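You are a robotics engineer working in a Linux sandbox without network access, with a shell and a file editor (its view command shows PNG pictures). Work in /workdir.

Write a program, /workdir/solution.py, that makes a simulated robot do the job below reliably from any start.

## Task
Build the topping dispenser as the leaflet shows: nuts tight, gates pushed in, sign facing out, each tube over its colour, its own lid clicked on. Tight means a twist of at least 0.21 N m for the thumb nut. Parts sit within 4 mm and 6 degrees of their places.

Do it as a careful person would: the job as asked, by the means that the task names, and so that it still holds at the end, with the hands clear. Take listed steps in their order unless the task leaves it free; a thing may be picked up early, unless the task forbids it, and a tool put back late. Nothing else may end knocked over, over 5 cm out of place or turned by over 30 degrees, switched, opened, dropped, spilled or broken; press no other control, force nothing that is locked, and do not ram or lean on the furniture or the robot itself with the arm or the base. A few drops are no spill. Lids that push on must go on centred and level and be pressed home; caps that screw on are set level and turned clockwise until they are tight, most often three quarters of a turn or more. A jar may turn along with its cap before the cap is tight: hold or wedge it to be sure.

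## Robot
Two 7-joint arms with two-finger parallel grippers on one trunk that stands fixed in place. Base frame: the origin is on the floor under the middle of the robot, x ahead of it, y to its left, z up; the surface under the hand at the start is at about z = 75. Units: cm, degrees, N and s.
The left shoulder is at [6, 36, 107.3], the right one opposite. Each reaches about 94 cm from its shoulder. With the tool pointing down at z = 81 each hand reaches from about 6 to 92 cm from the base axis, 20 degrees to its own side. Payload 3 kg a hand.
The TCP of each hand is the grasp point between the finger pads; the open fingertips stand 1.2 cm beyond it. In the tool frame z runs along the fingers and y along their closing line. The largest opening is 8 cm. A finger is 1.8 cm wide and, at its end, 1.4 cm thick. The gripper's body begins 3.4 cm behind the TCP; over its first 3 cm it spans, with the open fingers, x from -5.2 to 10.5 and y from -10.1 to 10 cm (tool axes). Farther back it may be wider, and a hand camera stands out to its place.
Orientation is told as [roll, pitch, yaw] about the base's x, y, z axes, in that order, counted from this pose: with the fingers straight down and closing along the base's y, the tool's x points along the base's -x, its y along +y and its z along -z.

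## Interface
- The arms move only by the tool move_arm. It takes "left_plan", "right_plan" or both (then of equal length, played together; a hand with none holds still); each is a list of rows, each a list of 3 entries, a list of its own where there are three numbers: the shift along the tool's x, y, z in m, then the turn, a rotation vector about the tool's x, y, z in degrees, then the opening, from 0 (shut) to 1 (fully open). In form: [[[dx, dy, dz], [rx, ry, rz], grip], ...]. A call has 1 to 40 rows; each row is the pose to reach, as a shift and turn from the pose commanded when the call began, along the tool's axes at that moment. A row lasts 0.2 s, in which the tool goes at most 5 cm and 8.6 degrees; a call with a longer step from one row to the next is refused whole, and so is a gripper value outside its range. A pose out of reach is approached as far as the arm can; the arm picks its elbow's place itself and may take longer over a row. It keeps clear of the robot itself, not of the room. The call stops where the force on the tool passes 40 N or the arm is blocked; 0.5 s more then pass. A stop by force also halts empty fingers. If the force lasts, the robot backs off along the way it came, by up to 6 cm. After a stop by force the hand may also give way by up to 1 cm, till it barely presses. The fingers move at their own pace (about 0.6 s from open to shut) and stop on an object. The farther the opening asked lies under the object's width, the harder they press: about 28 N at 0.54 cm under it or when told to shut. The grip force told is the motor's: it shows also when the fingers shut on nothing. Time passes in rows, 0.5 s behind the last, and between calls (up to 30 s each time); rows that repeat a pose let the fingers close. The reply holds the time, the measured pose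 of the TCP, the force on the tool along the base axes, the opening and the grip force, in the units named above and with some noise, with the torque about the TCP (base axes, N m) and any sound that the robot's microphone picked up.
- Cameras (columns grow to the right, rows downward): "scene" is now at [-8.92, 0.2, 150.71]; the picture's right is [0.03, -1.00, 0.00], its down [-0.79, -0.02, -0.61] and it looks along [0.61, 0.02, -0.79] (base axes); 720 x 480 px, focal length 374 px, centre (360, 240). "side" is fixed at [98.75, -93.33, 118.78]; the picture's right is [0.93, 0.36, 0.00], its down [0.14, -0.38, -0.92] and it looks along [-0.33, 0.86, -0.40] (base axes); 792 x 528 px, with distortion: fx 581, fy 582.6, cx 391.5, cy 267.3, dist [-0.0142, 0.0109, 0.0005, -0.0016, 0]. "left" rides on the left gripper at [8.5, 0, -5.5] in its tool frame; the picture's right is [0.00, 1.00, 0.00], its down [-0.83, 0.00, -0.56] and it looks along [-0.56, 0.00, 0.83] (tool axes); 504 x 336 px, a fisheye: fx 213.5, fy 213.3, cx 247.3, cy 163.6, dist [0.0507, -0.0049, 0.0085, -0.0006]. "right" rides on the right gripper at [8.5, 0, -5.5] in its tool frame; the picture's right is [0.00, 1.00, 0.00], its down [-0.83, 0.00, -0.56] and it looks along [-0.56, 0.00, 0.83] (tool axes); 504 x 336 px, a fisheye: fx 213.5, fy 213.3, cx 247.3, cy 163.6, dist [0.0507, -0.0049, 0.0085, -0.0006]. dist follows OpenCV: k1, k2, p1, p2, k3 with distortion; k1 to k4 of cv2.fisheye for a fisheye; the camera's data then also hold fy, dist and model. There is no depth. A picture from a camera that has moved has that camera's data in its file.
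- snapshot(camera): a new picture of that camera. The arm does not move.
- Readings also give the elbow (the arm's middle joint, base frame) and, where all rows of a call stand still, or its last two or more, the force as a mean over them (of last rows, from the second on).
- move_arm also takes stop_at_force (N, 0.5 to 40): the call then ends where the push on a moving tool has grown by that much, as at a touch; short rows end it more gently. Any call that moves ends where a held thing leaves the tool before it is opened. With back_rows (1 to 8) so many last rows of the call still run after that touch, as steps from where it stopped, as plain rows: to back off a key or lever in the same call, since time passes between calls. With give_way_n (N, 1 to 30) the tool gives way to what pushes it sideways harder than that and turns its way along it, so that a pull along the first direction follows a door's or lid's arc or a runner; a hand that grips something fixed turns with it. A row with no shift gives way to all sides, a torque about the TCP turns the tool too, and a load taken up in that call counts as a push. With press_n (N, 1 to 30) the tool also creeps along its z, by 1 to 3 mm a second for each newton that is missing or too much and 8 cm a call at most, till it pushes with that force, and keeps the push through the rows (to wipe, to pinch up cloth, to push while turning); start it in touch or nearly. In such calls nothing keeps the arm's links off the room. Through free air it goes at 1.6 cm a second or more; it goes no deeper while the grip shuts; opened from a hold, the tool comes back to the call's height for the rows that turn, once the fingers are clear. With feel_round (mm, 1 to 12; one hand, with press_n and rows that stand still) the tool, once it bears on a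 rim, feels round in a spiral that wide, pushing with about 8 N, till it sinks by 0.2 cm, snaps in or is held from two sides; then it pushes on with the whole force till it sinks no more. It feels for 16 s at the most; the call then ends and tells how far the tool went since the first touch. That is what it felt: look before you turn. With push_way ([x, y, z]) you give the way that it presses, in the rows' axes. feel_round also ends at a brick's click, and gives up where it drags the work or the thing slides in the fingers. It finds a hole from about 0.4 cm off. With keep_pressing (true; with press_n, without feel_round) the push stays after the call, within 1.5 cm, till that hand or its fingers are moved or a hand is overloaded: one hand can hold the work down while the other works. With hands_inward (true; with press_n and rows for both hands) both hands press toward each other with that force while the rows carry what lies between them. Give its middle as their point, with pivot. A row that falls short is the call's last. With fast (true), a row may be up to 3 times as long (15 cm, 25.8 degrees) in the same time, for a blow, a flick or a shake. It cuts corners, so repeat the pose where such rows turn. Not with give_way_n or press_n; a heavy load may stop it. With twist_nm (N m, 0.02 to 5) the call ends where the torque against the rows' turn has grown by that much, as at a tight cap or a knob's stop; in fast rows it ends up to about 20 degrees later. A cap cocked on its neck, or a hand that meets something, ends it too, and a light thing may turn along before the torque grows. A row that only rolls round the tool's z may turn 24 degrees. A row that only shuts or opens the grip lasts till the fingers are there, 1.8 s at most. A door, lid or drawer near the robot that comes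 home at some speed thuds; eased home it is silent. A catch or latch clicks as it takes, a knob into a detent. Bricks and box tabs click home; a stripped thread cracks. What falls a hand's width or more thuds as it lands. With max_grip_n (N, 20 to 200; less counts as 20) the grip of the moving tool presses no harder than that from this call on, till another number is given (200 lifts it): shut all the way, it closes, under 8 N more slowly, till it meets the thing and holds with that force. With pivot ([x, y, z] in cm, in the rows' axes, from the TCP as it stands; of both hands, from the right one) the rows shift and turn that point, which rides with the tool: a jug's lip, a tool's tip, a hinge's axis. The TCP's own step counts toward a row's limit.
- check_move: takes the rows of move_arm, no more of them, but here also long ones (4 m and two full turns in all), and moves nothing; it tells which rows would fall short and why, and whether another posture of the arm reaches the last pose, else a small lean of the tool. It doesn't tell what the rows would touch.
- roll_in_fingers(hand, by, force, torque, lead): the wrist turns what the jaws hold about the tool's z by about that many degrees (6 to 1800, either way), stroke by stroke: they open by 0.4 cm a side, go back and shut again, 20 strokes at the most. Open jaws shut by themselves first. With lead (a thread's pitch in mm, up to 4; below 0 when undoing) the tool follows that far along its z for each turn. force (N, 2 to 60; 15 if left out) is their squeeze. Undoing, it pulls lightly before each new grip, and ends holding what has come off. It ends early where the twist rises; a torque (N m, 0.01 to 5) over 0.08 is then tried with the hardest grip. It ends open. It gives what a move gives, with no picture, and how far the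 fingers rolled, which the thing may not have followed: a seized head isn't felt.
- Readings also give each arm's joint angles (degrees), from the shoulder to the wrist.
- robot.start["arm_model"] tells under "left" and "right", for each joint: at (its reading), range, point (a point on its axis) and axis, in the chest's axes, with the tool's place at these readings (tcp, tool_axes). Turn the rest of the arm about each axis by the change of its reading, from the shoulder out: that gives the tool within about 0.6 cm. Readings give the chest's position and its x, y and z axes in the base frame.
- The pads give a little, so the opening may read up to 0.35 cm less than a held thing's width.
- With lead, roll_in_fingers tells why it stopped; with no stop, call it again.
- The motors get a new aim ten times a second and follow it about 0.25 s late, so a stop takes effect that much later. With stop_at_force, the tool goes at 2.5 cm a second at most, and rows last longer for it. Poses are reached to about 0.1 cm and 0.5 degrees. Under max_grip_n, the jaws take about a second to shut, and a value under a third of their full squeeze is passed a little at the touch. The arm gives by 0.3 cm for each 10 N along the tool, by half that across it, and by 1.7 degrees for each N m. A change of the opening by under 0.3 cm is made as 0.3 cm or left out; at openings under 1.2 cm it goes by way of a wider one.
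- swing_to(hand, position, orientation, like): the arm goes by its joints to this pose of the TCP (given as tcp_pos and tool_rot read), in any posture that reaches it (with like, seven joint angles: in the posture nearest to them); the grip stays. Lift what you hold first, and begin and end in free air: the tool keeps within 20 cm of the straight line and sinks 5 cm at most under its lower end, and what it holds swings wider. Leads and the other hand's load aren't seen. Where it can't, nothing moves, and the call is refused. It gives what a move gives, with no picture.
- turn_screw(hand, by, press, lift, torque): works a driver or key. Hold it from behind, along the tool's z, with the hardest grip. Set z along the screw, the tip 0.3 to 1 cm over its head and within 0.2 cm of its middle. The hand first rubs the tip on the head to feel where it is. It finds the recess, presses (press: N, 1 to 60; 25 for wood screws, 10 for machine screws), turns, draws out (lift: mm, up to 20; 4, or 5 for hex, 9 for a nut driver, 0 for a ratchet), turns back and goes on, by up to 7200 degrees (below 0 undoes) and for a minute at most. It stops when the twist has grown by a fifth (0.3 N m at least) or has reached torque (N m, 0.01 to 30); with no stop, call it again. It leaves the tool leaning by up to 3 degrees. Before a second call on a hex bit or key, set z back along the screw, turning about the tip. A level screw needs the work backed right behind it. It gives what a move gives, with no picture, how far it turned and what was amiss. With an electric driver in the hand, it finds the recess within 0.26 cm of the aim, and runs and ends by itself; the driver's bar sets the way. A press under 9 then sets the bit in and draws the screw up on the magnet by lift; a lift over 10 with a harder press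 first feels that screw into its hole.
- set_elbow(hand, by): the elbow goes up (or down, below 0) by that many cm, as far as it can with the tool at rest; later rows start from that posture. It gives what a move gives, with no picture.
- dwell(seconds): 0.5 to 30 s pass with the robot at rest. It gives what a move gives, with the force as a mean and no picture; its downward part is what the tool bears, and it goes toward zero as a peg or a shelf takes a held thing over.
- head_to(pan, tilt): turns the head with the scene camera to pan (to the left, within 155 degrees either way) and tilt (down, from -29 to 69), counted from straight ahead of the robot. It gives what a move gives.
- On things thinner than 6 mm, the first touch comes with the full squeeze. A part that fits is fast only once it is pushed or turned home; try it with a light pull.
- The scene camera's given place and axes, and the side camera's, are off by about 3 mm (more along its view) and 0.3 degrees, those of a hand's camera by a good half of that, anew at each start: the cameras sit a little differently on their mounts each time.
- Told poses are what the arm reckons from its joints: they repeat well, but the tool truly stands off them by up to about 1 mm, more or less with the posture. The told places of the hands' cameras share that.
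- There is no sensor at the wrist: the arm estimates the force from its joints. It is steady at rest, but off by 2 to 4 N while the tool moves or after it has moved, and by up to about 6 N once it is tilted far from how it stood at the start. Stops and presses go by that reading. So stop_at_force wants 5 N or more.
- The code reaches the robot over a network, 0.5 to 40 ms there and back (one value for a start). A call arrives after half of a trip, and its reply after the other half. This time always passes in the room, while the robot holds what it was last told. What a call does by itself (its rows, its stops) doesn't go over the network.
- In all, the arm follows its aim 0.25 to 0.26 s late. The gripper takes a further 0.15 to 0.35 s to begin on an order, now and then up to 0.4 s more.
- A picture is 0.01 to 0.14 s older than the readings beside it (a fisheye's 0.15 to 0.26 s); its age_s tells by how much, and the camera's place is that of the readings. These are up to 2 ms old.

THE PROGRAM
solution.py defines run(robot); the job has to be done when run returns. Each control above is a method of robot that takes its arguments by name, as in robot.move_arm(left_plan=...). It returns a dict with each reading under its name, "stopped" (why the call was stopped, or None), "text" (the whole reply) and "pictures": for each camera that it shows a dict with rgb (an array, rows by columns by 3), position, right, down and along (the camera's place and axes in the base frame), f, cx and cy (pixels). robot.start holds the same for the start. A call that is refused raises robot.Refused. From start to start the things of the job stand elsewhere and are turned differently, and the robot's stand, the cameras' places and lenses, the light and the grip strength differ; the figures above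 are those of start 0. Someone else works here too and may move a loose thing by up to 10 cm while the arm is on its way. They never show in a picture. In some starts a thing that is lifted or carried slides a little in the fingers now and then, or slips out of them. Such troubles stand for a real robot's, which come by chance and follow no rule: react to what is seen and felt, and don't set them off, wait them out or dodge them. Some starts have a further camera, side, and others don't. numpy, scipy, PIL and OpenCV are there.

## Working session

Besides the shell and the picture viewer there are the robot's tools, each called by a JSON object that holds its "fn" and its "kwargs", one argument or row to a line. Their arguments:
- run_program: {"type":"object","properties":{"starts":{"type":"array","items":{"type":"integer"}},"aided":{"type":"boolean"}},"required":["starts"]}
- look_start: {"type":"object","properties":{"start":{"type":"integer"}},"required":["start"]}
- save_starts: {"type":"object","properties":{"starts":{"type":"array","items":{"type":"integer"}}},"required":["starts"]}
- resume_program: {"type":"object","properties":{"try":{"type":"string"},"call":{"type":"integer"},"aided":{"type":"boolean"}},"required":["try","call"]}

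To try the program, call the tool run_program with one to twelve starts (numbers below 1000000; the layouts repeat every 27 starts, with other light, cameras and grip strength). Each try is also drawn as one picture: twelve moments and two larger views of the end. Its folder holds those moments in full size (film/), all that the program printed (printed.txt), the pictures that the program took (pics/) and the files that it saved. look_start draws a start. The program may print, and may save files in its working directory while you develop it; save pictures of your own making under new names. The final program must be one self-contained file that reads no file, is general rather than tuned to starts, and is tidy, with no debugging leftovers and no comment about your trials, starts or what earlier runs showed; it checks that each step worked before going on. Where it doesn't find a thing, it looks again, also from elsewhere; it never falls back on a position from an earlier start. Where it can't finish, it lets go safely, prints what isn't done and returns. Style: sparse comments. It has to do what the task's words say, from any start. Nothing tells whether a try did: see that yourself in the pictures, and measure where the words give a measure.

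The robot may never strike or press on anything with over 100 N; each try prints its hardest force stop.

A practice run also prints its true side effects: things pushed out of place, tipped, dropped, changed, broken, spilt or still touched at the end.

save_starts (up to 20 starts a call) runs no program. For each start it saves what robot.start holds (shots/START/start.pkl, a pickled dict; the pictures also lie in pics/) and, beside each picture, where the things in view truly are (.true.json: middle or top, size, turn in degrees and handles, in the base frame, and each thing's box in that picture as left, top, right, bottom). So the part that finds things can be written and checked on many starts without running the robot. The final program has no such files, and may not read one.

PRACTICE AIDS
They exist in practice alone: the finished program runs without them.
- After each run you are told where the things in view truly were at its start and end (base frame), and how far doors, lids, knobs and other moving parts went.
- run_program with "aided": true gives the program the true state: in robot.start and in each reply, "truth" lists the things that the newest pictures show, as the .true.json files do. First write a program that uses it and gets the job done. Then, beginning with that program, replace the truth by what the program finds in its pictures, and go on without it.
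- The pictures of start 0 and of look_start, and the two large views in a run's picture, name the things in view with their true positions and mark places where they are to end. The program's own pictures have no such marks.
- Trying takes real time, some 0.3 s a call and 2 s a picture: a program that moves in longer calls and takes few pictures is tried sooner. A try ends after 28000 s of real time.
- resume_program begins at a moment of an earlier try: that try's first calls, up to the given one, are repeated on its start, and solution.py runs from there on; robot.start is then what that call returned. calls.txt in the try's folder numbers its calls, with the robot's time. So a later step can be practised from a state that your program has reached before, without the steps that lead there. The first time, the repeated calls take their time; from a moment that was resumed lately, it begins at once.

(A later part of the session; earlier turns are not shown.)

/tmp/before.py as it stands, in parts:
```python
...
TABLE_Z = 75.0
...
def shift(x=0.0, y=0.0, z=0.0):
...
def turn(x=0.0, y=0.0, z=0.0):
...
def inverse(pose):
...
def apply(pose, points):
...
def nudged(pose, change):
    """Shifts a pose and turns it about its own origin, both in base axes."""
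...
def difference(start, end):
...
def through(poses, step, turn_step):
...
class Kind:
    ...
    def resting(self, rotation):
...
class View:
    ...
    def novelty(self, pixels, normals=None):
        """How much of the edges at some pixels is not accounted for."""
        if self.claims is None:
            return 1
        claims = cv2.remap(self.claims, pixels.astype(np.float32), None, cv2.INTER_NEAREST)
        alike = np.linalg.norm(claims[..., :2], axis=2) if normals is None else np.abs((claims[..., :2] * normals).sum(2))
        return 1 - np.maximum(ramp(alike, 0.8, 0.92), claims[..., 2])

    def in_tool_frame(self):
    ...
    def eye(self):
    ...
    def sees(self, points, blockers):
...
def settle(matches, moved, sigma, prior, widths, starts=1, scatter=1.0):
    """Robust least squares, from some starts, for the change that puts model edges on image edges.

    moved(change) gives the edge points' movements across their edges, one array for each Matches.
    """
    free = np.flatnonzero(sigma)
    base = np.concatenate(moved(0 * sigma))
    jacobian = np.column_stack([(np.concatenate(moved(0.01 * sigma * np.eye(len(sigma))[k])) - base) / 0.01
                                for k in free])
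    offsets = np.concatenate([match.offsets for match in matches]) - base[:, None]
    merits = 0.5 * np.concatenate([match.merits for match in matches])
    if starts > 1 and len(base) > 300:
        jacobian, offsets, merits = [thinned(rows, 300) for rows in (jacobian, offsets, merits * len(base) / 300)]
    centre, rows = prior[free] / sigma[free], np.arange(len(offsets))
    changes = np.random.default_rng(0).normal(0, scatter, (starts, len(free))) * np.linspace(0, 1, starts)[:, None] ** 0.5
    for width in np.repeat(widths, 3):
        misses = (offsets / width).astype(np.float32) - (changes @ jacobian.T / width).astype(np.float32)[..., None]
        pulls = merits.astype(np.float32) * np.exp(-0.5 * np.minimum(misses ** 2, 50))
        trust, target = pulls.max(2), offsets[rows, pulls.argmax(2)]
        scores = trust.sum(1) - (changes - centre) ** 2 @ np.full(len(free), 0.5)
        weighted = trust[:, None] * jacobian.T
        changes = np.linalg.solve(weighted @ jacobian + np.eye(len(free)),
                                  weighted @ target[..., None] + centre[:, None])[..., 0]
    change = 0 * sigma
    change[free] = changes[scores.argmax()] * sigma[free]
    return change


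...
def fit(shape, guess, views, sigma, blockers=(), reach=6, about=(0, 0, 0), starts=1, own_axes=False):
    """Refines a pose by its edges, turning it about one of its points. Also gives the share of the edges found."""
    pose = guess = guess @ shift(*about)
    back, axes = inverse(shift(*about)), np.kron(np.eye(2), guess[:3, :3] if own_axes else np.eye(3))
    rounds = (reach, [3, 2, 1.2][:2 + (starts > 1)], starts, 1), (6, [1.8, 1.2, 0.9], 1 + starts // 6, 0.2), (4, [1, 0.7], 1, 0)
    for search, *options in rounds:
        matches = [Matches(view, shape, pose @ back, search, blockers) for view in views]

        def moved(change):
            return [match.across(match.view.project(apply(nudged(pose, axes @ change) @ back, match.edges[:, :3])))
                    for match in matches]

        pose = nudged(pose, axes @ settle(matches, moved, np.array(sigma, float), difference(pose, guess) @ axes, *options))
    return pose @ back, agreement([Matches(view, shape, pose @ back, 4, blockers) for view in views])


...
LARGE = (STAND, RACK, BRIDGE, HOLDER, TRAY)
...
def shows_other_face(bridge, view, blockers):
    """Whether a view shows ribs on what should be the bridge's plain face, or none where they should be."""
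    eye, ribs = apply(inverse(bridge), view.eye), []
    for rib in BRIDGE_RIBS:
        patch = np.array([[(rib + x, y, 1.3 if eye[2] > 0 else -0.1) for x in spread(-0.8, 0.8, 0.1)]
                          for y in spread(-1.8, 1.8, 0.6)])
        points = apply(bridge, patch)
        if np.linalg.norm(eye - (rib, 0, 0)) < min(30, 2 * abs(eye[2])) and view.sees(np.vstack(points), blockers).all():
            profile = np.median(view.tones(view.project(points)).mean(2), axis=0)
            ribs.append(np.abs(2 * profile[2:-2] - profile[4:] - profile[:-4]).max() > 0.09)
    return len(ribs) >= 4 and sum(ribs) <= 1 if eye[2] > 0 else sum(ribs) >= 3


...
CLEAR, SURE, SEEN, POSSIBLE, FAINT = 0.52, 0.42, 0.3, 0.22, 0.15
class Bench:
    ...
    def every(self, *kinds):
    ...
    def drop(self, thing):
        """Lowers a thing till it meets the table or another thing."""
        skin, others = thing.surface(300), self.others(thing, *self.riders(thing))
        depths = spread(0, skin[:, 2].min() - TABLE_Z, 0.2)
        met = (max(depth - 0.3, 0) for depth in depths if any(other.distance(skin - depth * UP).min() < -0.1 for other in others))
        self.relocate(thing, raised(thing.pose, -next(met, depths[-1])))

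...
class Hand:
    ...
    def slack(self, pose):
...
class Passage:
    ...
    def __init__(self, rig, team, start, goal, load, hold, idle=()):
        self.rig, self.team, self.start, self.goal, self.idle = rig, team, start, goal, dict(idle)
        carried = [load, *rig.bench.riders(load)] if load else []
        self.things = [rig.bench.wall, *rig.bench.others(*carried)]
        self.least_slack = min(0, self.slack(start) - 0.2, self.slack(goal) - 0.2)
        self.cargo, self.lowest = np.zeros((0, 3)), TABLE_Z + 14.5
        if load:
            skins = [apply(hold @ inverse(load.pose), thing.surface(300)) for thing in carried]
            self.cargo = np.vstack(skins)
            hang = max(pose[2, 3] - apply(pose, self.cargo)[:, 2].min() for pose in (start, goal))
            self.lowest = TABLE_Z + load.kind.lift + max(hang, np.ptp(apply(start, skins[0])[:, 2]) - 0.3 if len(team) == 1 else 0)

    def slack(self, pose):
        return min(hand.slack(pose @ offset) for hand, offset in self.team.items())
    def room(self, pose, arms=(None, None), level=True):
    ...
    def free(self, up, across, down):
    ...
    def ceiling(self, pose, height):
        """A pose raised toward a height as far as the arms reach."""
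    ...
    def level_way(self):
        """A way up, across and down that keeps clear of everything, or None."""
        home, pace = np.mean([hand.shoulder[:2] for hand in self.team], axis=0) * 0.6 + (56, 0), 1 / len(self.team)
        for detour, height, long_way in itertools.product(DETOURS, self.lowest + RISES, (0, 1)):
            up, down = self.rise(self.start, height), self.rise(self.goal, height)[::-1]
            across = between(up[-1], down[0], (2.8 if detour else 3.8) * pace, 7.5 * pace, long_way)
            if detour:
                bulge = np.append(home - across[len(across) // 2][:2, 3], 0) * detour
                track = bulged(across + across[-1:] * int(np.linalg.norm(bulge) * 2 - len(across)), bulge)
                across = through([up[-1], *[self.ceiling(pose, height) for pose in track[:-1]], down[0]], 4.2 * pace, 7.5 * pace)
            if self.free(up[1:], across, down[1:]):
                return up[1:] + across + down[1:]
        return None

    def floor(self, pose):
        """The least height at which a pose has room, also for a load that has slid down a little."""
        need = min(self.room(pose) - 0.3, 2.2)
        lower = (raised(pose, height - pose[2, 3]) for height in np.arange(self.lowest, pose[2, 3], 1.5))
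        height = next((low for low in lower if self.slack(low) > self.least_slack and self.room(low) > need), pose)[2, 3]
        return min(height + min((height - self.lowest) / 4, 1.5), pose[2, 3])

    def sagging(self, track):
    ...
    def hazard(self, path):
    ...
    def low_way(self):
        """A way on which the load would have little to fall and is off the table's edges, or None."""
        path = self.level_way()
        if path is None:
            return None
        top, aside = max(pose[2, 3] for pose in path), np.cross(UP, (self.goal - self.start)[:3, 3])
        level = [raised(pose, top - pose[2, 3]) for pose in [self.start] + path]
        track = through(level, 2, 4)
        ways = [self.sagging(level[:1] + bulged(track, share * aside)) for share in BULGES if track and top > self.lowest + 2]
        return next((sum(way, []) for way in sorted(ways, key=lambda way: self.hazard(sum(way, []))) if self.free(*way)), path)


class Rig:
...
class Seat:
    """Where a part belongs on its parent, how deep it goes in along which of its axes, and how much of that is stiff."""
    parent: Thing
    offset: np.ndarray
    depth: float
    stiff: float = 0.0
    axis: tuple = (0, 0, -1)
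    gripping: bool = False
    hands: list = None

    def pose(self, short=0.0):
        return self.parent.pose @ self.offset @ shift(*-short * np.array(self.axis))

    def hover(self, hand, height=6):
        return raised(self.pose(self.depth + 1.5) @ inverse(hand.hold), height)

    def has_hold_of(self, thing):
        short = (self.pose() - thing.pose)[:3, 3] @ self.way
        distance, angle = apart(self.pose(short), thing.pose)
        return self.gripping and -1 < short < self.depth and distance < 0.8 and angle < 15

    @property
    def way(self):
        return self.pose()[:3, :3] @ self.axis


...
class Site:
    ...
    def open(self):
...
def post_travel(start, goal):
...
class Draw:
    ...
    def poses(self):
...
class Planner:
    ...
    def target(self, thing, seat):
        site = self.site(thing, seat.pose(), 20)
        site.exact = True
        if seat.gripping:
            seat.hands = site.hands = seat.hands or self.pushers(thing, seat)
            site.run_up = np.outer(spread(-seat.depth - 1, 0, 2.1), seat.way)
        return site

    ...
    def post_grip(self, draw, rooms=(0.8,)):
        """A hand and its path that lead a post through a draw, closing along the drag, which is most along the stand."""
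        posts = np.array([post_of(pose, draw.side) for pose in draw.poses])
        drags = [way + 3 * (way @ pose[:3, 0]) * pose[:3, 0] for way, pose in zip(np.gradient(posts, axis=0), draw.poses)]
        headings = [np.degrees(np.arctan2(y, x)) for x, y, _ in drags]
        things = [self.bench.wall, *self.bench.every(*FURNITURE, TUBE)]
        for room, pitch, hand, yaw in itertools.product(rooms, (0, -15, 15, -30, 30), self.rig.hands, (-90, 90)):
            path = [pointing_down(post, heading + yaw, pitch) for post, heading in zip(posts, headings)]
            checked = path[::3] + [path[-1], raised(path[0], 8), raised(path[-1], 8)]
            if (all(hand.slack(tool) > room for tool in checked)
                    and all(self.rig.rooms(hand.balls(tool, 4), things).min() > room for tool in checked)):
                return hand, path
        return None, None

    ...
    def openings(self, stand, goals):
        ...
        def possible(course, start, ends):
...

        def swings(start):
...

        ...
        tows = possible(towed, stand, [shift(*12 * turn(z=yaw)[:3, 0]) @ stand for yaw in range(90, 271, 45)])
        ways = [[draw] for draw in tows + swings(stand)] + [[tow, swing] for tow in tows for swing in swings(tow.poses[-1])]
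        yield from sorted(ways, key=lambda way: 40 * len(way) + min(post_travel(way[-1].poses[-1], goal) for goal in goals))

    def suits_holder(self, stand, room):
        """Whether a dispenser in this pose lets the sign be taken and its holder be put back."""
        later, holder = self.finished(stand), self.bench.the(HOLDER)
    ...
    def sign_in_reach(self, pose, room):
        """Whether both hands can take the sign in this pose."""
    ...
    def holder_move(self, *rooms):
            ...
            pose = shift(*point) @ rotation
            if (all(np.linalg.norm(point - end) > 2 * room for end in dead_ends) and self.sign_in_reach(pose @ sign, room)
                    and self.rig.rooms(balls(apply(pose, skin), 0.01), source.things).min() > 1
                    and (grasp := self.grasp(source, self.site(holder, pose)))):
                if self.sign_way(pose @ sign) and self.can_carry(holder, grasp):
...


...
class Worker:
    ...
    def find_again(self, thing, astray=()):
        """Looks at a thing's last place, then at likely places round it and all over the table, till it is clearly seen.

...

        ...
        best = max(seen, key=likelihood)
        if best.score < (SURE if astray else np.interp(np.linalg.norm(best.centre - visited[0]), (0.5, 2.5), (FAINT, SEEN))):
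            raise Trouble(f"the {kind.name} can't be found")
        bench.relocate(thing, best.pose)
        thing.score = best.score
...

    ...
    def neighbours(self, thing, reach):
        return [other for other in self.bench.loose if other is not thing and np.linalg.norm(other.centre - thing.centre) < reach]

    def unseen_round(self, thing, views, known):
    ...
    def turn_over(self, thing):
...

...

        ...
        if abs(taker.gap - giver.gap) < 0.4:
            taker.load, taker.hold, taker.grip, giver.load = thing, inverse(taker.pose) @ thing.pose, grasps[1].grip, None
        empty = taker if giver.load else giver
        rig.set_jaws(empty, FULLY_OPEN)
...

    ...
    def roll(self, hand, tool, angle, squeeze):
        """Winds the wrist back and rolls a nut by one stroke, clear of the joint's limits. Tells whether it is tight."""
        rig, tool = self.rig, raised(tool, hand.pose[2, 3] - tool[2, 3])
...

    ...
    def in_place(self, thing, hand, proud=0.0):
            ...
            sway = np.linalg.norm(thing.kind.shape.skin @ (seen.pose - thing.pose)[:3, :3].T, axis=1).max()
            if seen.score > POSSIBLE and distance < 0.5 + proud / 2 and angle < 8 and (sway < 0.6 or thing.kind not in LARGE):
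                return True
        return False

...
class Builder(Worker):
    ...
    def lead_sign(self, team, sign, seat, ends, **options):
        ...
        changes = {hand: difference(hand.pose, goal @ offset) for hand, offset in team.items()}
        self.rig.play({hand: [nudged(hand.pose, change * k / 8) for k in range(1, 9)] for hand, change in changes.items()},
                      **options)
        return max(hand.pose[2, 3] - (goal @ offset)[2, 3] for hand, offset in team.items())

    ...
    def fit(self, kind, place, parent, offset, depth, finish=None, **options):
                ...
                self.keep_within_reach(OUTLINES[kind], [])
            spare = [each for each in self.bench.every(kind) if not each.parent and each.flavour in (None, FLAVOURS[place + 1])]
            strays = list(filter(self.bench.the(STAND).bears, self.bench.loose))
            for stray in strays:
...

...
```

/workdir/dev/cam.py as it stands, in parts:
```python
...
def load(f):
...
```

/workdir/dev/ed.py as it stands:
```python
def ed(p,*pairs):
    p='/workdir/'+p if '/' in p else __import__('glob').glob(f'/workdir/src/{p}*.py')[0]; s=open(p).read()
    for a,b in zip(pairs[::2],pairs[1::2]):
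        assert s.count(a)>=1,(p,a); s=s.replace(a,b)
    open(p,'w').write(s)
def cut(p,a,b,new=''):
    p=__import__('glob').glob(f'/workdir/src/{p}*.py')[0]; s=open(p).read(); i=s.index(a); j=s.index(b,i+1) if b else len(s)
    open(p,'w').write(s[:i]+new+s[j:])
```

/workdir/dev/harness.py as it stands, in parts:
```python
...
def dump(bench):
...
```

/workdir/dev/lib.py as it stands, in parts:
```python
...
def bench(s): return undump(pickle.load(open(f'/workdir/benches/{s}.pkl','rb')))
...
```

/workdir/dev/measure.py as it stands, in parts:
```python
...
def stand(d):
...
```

```bash
cd /workdir && rm -f /tmp/bash_jobs.1000/9a5811815c1c/stdout; python build.py final && python -c "
import ast;print(ast.dump(ast.parse(open('/tmp/before.py').read()))==ast.dump(ast.parse(open('solution.py').read())))" && cat > /tmp/e52.py <<'EOF'
exec(open('/workdir/dev/ed.py').read())
ed('30',
"""        alike = np.linalg.norm(claims[..., :2],
                               axis=2) if normals is None else np.abs((claims[..., :2] * normals).sum(2))
""","""        alike = (np.linalg.norm(claims[..., :2], axis=2) if normals is None
                 else np.abs((claims[..., :2] * normals).sum(2)))
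""",
"""    changes = np.random.default_rng(0).normal(0, scatter, (starts, len(free))) * np.linspace(0, 1, starts)[:,
                                                                                                           None] ** 0.5
""","""    changes = (np.random.default_rng(0).normal(0, scatter, (starts, len(free)))
               * np.linspace(0, 1, starts)[:, None] ** 0.5)
""",
"""    rounds = (reach, [3, 2, 1.2][:2 + (starts > 1)], starts, 1), (6, [1.8, 1.2, 0.9], 1 + starts // 6,
                                                                  0.2), (4, [1, 0.7], 1, 0)
""","""    rounds = ((reach, [3, 2, 1.2][:2 + (starts > 1)], starts, 1),
              (6, [1.8, 1.2, 0.9], 1 + starts // 6, 0.2), (4, [1, 0.7], 1, 0))
""",
"""        pose = nudged(pose,
                      axes @ settle(matches, moved, np.array(sigma, float), difference(pose, guess) @ axes, *options))
""","""        pose = nudged(pose, axes @ settle(matches, moved, np.array(sigma, float),
                                          difference(pose, guess) @ axes, *options))
""")
ed('40',
"""        if np.linalg.norm(eye - (rib, 0, 0)) < min(30, 2 * abs(eye[2])) and view.sees(np.vstack(points),
                                                                                      blockers).all():
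""","""        if (np.linalg.norm(eye - (rib, 0, 0)) < min(30, 2 * abs(eye[2]))
                and view.sees(np.vstack(points), blockers).all()):
""")
ed('45',
"""        met = (max(depth - 0.3, 0)
               for depth in depths if any(""","""        met = (max(depth - 0.3, 0) for depth in depths
               if any(""")
ed('50',
"""            self.lowest = TABLE_Z + load.kind.lift + max(hang, np.ptp(apply(start, skins[0])[:, 2]) - 0.3
                                                         if len(team) == 1 else 0)
""","""            slid = np.ptp(apply(start, skins[0])[:, 2]) - 0.3 if len(team) == 1 else 0
            self.lowest = TABLE_Z + load.kind.lift + max(hang, slid)
""",
"""                across = through([up[-1], *[self.ceiling(pose, height) for pose in track[:-1]], down[0]], 4.2 * pace,
                                 7.5 * pace)
""","""                across = through([up[-1], *[self.ceiling(pose, height) for pose in track[:-1]], down[0]],
                                 4.2 * pace, 7.5 * pace)
""",
"""        height = next((low for low in lower if self.slack(low) > self.least_slack and self.room(low) > need), pose)[2,
                                                                                                                    3]
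""","""        roomy = (low for low in lower if self.slack(low) > self.least_slack and self.room(low) > need)
        height = next(roomy, pose)[2, 3]
""",
"""        return next((sum(way, [])
                     for way in sorted(ways, key=lambda way: self.hazard(sum(way, []))) if self.free(*way)), path)
""","""        ways.sort(key=lambda way: self.hazard(sum(way, [])))
        return next((sum(way, []) for way in ways if self.free(*way)), path)
""")
ed('60',
"""            site = self.site(thing,
                             shift(x, y, TABLE_Z + height) @ turn(z=90 * hand.side) @ thing.kind.resting(turn(y=-90)))
""","""            on_end = turn(z=90 * hand.side) @ thing.kind.resting(turn(y=-90))
            site = self.site(thing, shift(x, y, TABLE_Z + height) @ on_end)
""",
"""        ways = [[draw] for draw in tows + swings(stand)] + [[tow, swing] for tow in tows
                                                            for swing in swings(tow.poses[-1])]
        yield from sorted(ways,
                          key=lambda way: 40 * len(way) + min(post_travel(way[-1].poses[-1], goal) for goal in goals))
""","""        ways = [[draw] for draw in tows + swings(stand)]
        ways += [[tow, swing] for tow in tows for swing in swings(tow.poses[-1])]
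        ways.sort(key=lambda way: 40 * len(way) + min(post_travel(way[-1].poses[-1], goal) for goal in goals))
        yield from ways
""",
"""for end in dead_ends)
                and self.sign_in_reach(pose @ sign, room)
""","""for end in dead_ends)
                    and self.sign_in_reach(pose @ sign, room)
""",
"Where a part belongs on its parent, how deep it goes in along which of its axes, and how much of that is stiff.",
"Where a part belongs on its parent, how deep it goes in along which axis, and how much of that is stiff.",
"A hand and its path that lead a post through a draw, closing along the drag, which is most along the stand.",
"A hand and its path that lead a post through a draw, with the fingers closing along the drag.")
ed('70',
"""        if best.score < (SURE
                         if astray else np.interp(np.linalg.norm(best.centre - visited[0]), (0.5, 2.5), (FAINT, SEEN))):
""","""        moved = np.linalg.norm(best.centre - visited[0])
        if best.score < (SURE if astray else np.interp(moved, (0.5, 2.5), (FAINT, SEEN))):
""",
"""        return [other for other in self.bench.loose if other is not thing
                and np.linalg""","""        return [other for other in self.bench.loose
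                if other is not thing and np.linalg""",
"""            if seen.score > POSSIBLE and distance < 0.5 + proud / 2 and angle < 8 and (sway < 0.6
                                                                                       or thing.kind not in LARGE):
""","""            if (seen.score > POSSIBLE and distance < 0.5 + proud / 2 and angle < 8
                    and (sway < 0.6 or thing.kind not in LARGE)):
""",
"Looks at a thing's last place, then at likely places round it and all over the table, till it is clearly seen.",
"Looks at a thing's last place, then at likely places round it and all over the table, till it is seen.",
"""            taker.load, taker.hold, taker.grip, giver.load = thing, inverse(taker.pose) @ thing.pose, grasps[1].grip, None
""","""            taker.load, giver.load = thing, None
            taker.hold, taker.grip = inverse(taker.pose) @ thing.pose, grasps[1].grip
""",
"Winds the wrist back and rolls a nut by one stroke, clear of the joint's limits. Tells whether it is tight.",
"Winds the wrist back and rolls a nut by one stroke within the joint's range. Tells whether it is tight.")
ed('90',
"""                       for hand, change in changes.items()},
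                      **options)""","""                       for hand, change in changes.items()}, **options)""",
"""            spare = [each for each in self.bench.every(kind) if not each.parent
                     and each.flavour""","""            spare = [each for each in self.bench.every(kind)
                     if not each.parent and each.flavour""")
EOF
python /tmp/e52.py && python build.py final && diff <(python -c "import ast;print(ast.unparse(ast.parse(open('/tmp/before.py').read())))") <(python -c "import ast;print(ast.unparse(ast.parse(open('solution.py').read())))") | cut -c1-170; awk 'length($0)>120' solution.py | wc -l
```

```text
3181 lines
True
3181 lines
1239c1239,1240
<             self.lowest = TABLE_Z + load.kind.lift + max(hang, np.ptp(apply(start, skins[0])[:, 2]) - 0.3 if len(team) == 1 else 0)
---
>             slid = np.ptp(apply(start, skins[0])[:, 2]) - 0.3 if len(team) == 1 else 0
>             self.lowest = TABLE_Z + load.kind.lift + max(hang, slid)
1295c1296,1297
<         height = next((low for low in lower if self.slack(low) > self.least_slack and self.room(low) > need), pose)[2, 3]
---
>         roomy = (low for low in lower if self.slack(low) > self.least_slack and self.room(low) > need)
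>         height = next(roomy, pose)[2, 3]
1318c1320,1321
<         return next((sum(way, []) for way in sorted(ways, key=lambda way: self.hazard(sum(way, []))) if self.free(*way)), path)
---
>         ways.sort(key=lambda way: self.hazard(sum(way, [])))
>         return next((sum(way, []) for way in ways if self.free(*way)), path)
1492c1495
<     """Where a part belongs on its parent, how deep it goes in along which of its axes, and how much of that is stiff."""
---
>     """Where a part belongs on its parent, how deep it goes in along which axis, and how much of that is stiff."""
1733c1736,1737
<             site = self.site(thing, shift(x, y, TABLE_Z + height) @ turn(z=90 * hand.side) @ thing.kind.resting(turn(y=-90)))
---
>             on_end = turn(z=90 * hand.side) @ thing.kind.resting(turn(y=-90))
>             site = self.site(thing, shift(x, y, TABLE_Z + height) @ on_end)
1911c1915
<         """A hand and its path that lead a post through a draw, closing along the drag, which is most along the stand."""
---
>         """A hand and its path that lead a post through a draw, with the fingers closing along the drag."""
1962,1963c1966,1969
<         ways = [[draw] for draw in tows + swings(stand)] + [[tow, swing] for tow in tows for swing in swings(tow.poses[-1])]
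<         yield from sorted(ways, key=lambda way: 40 * len(way) + min((post_travel(way[-1].poses[-1], goal) for goal in goals)))
---
>         ways = [[draw] for draw in tows + swings(stand)]
>         ways += [[tow, swing] for tow in tows for swing in swings(tow.poses[-1])]
>         ways.sort(key=lambda way: 40 * len(way) + min((post_travel(way[-1].poses[-1], goal) for goal in goals)))
>         yield from ways
2091c2097
<         """Looks at a thing's last place, then at likely places round it and all over the table, till it is clearly seen.
---
>         """Looks at a thing's last place, then at likely places round it and all over the table, till it is seen.
2128c2134,2135
<         if best.score < (SURE if astray else np.interp(np.linalg.norm(best.centre - visited[0]), (0.5, 2.5), (FAINT, SEEN))):
---
>         moved = np.linalg.norm(best.centre - visited[0])
>         if best.score < (SURE if astray else np.interp(moved, (0.5, 2.5), (FAINT, SEEN))):
2295c2302,2303
<             taker.load, taker.hold, taker.grip, giver.load = (thing, inverse(taker.pose) @ thing.pose, grasps[1].grip, None)
---
>             taker.load, giver.load = (thing, None)
>             taker.hold, taker.grip = (inverse(taker.pose) @ thing.pose, grasps[1].grip)
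2486c2494
<         """Winds the wrist back and rolls a nut by one stroke, clear of the joint's limits. Tells whether it is tight."""
---
>         """Winds the wrist back and rolls a nut by one stroke within the joint's range. Tells whether it is tight."""
0
```

```bash
cd /workdir && python build.py && rm -rf /tmp/src_050 && cp -r src /tmp/src_050 && NOSAVE=1 LAST=3 timeout 60 python dev/dry.py 049_start177/state_01
```

```text
3301 lines
```

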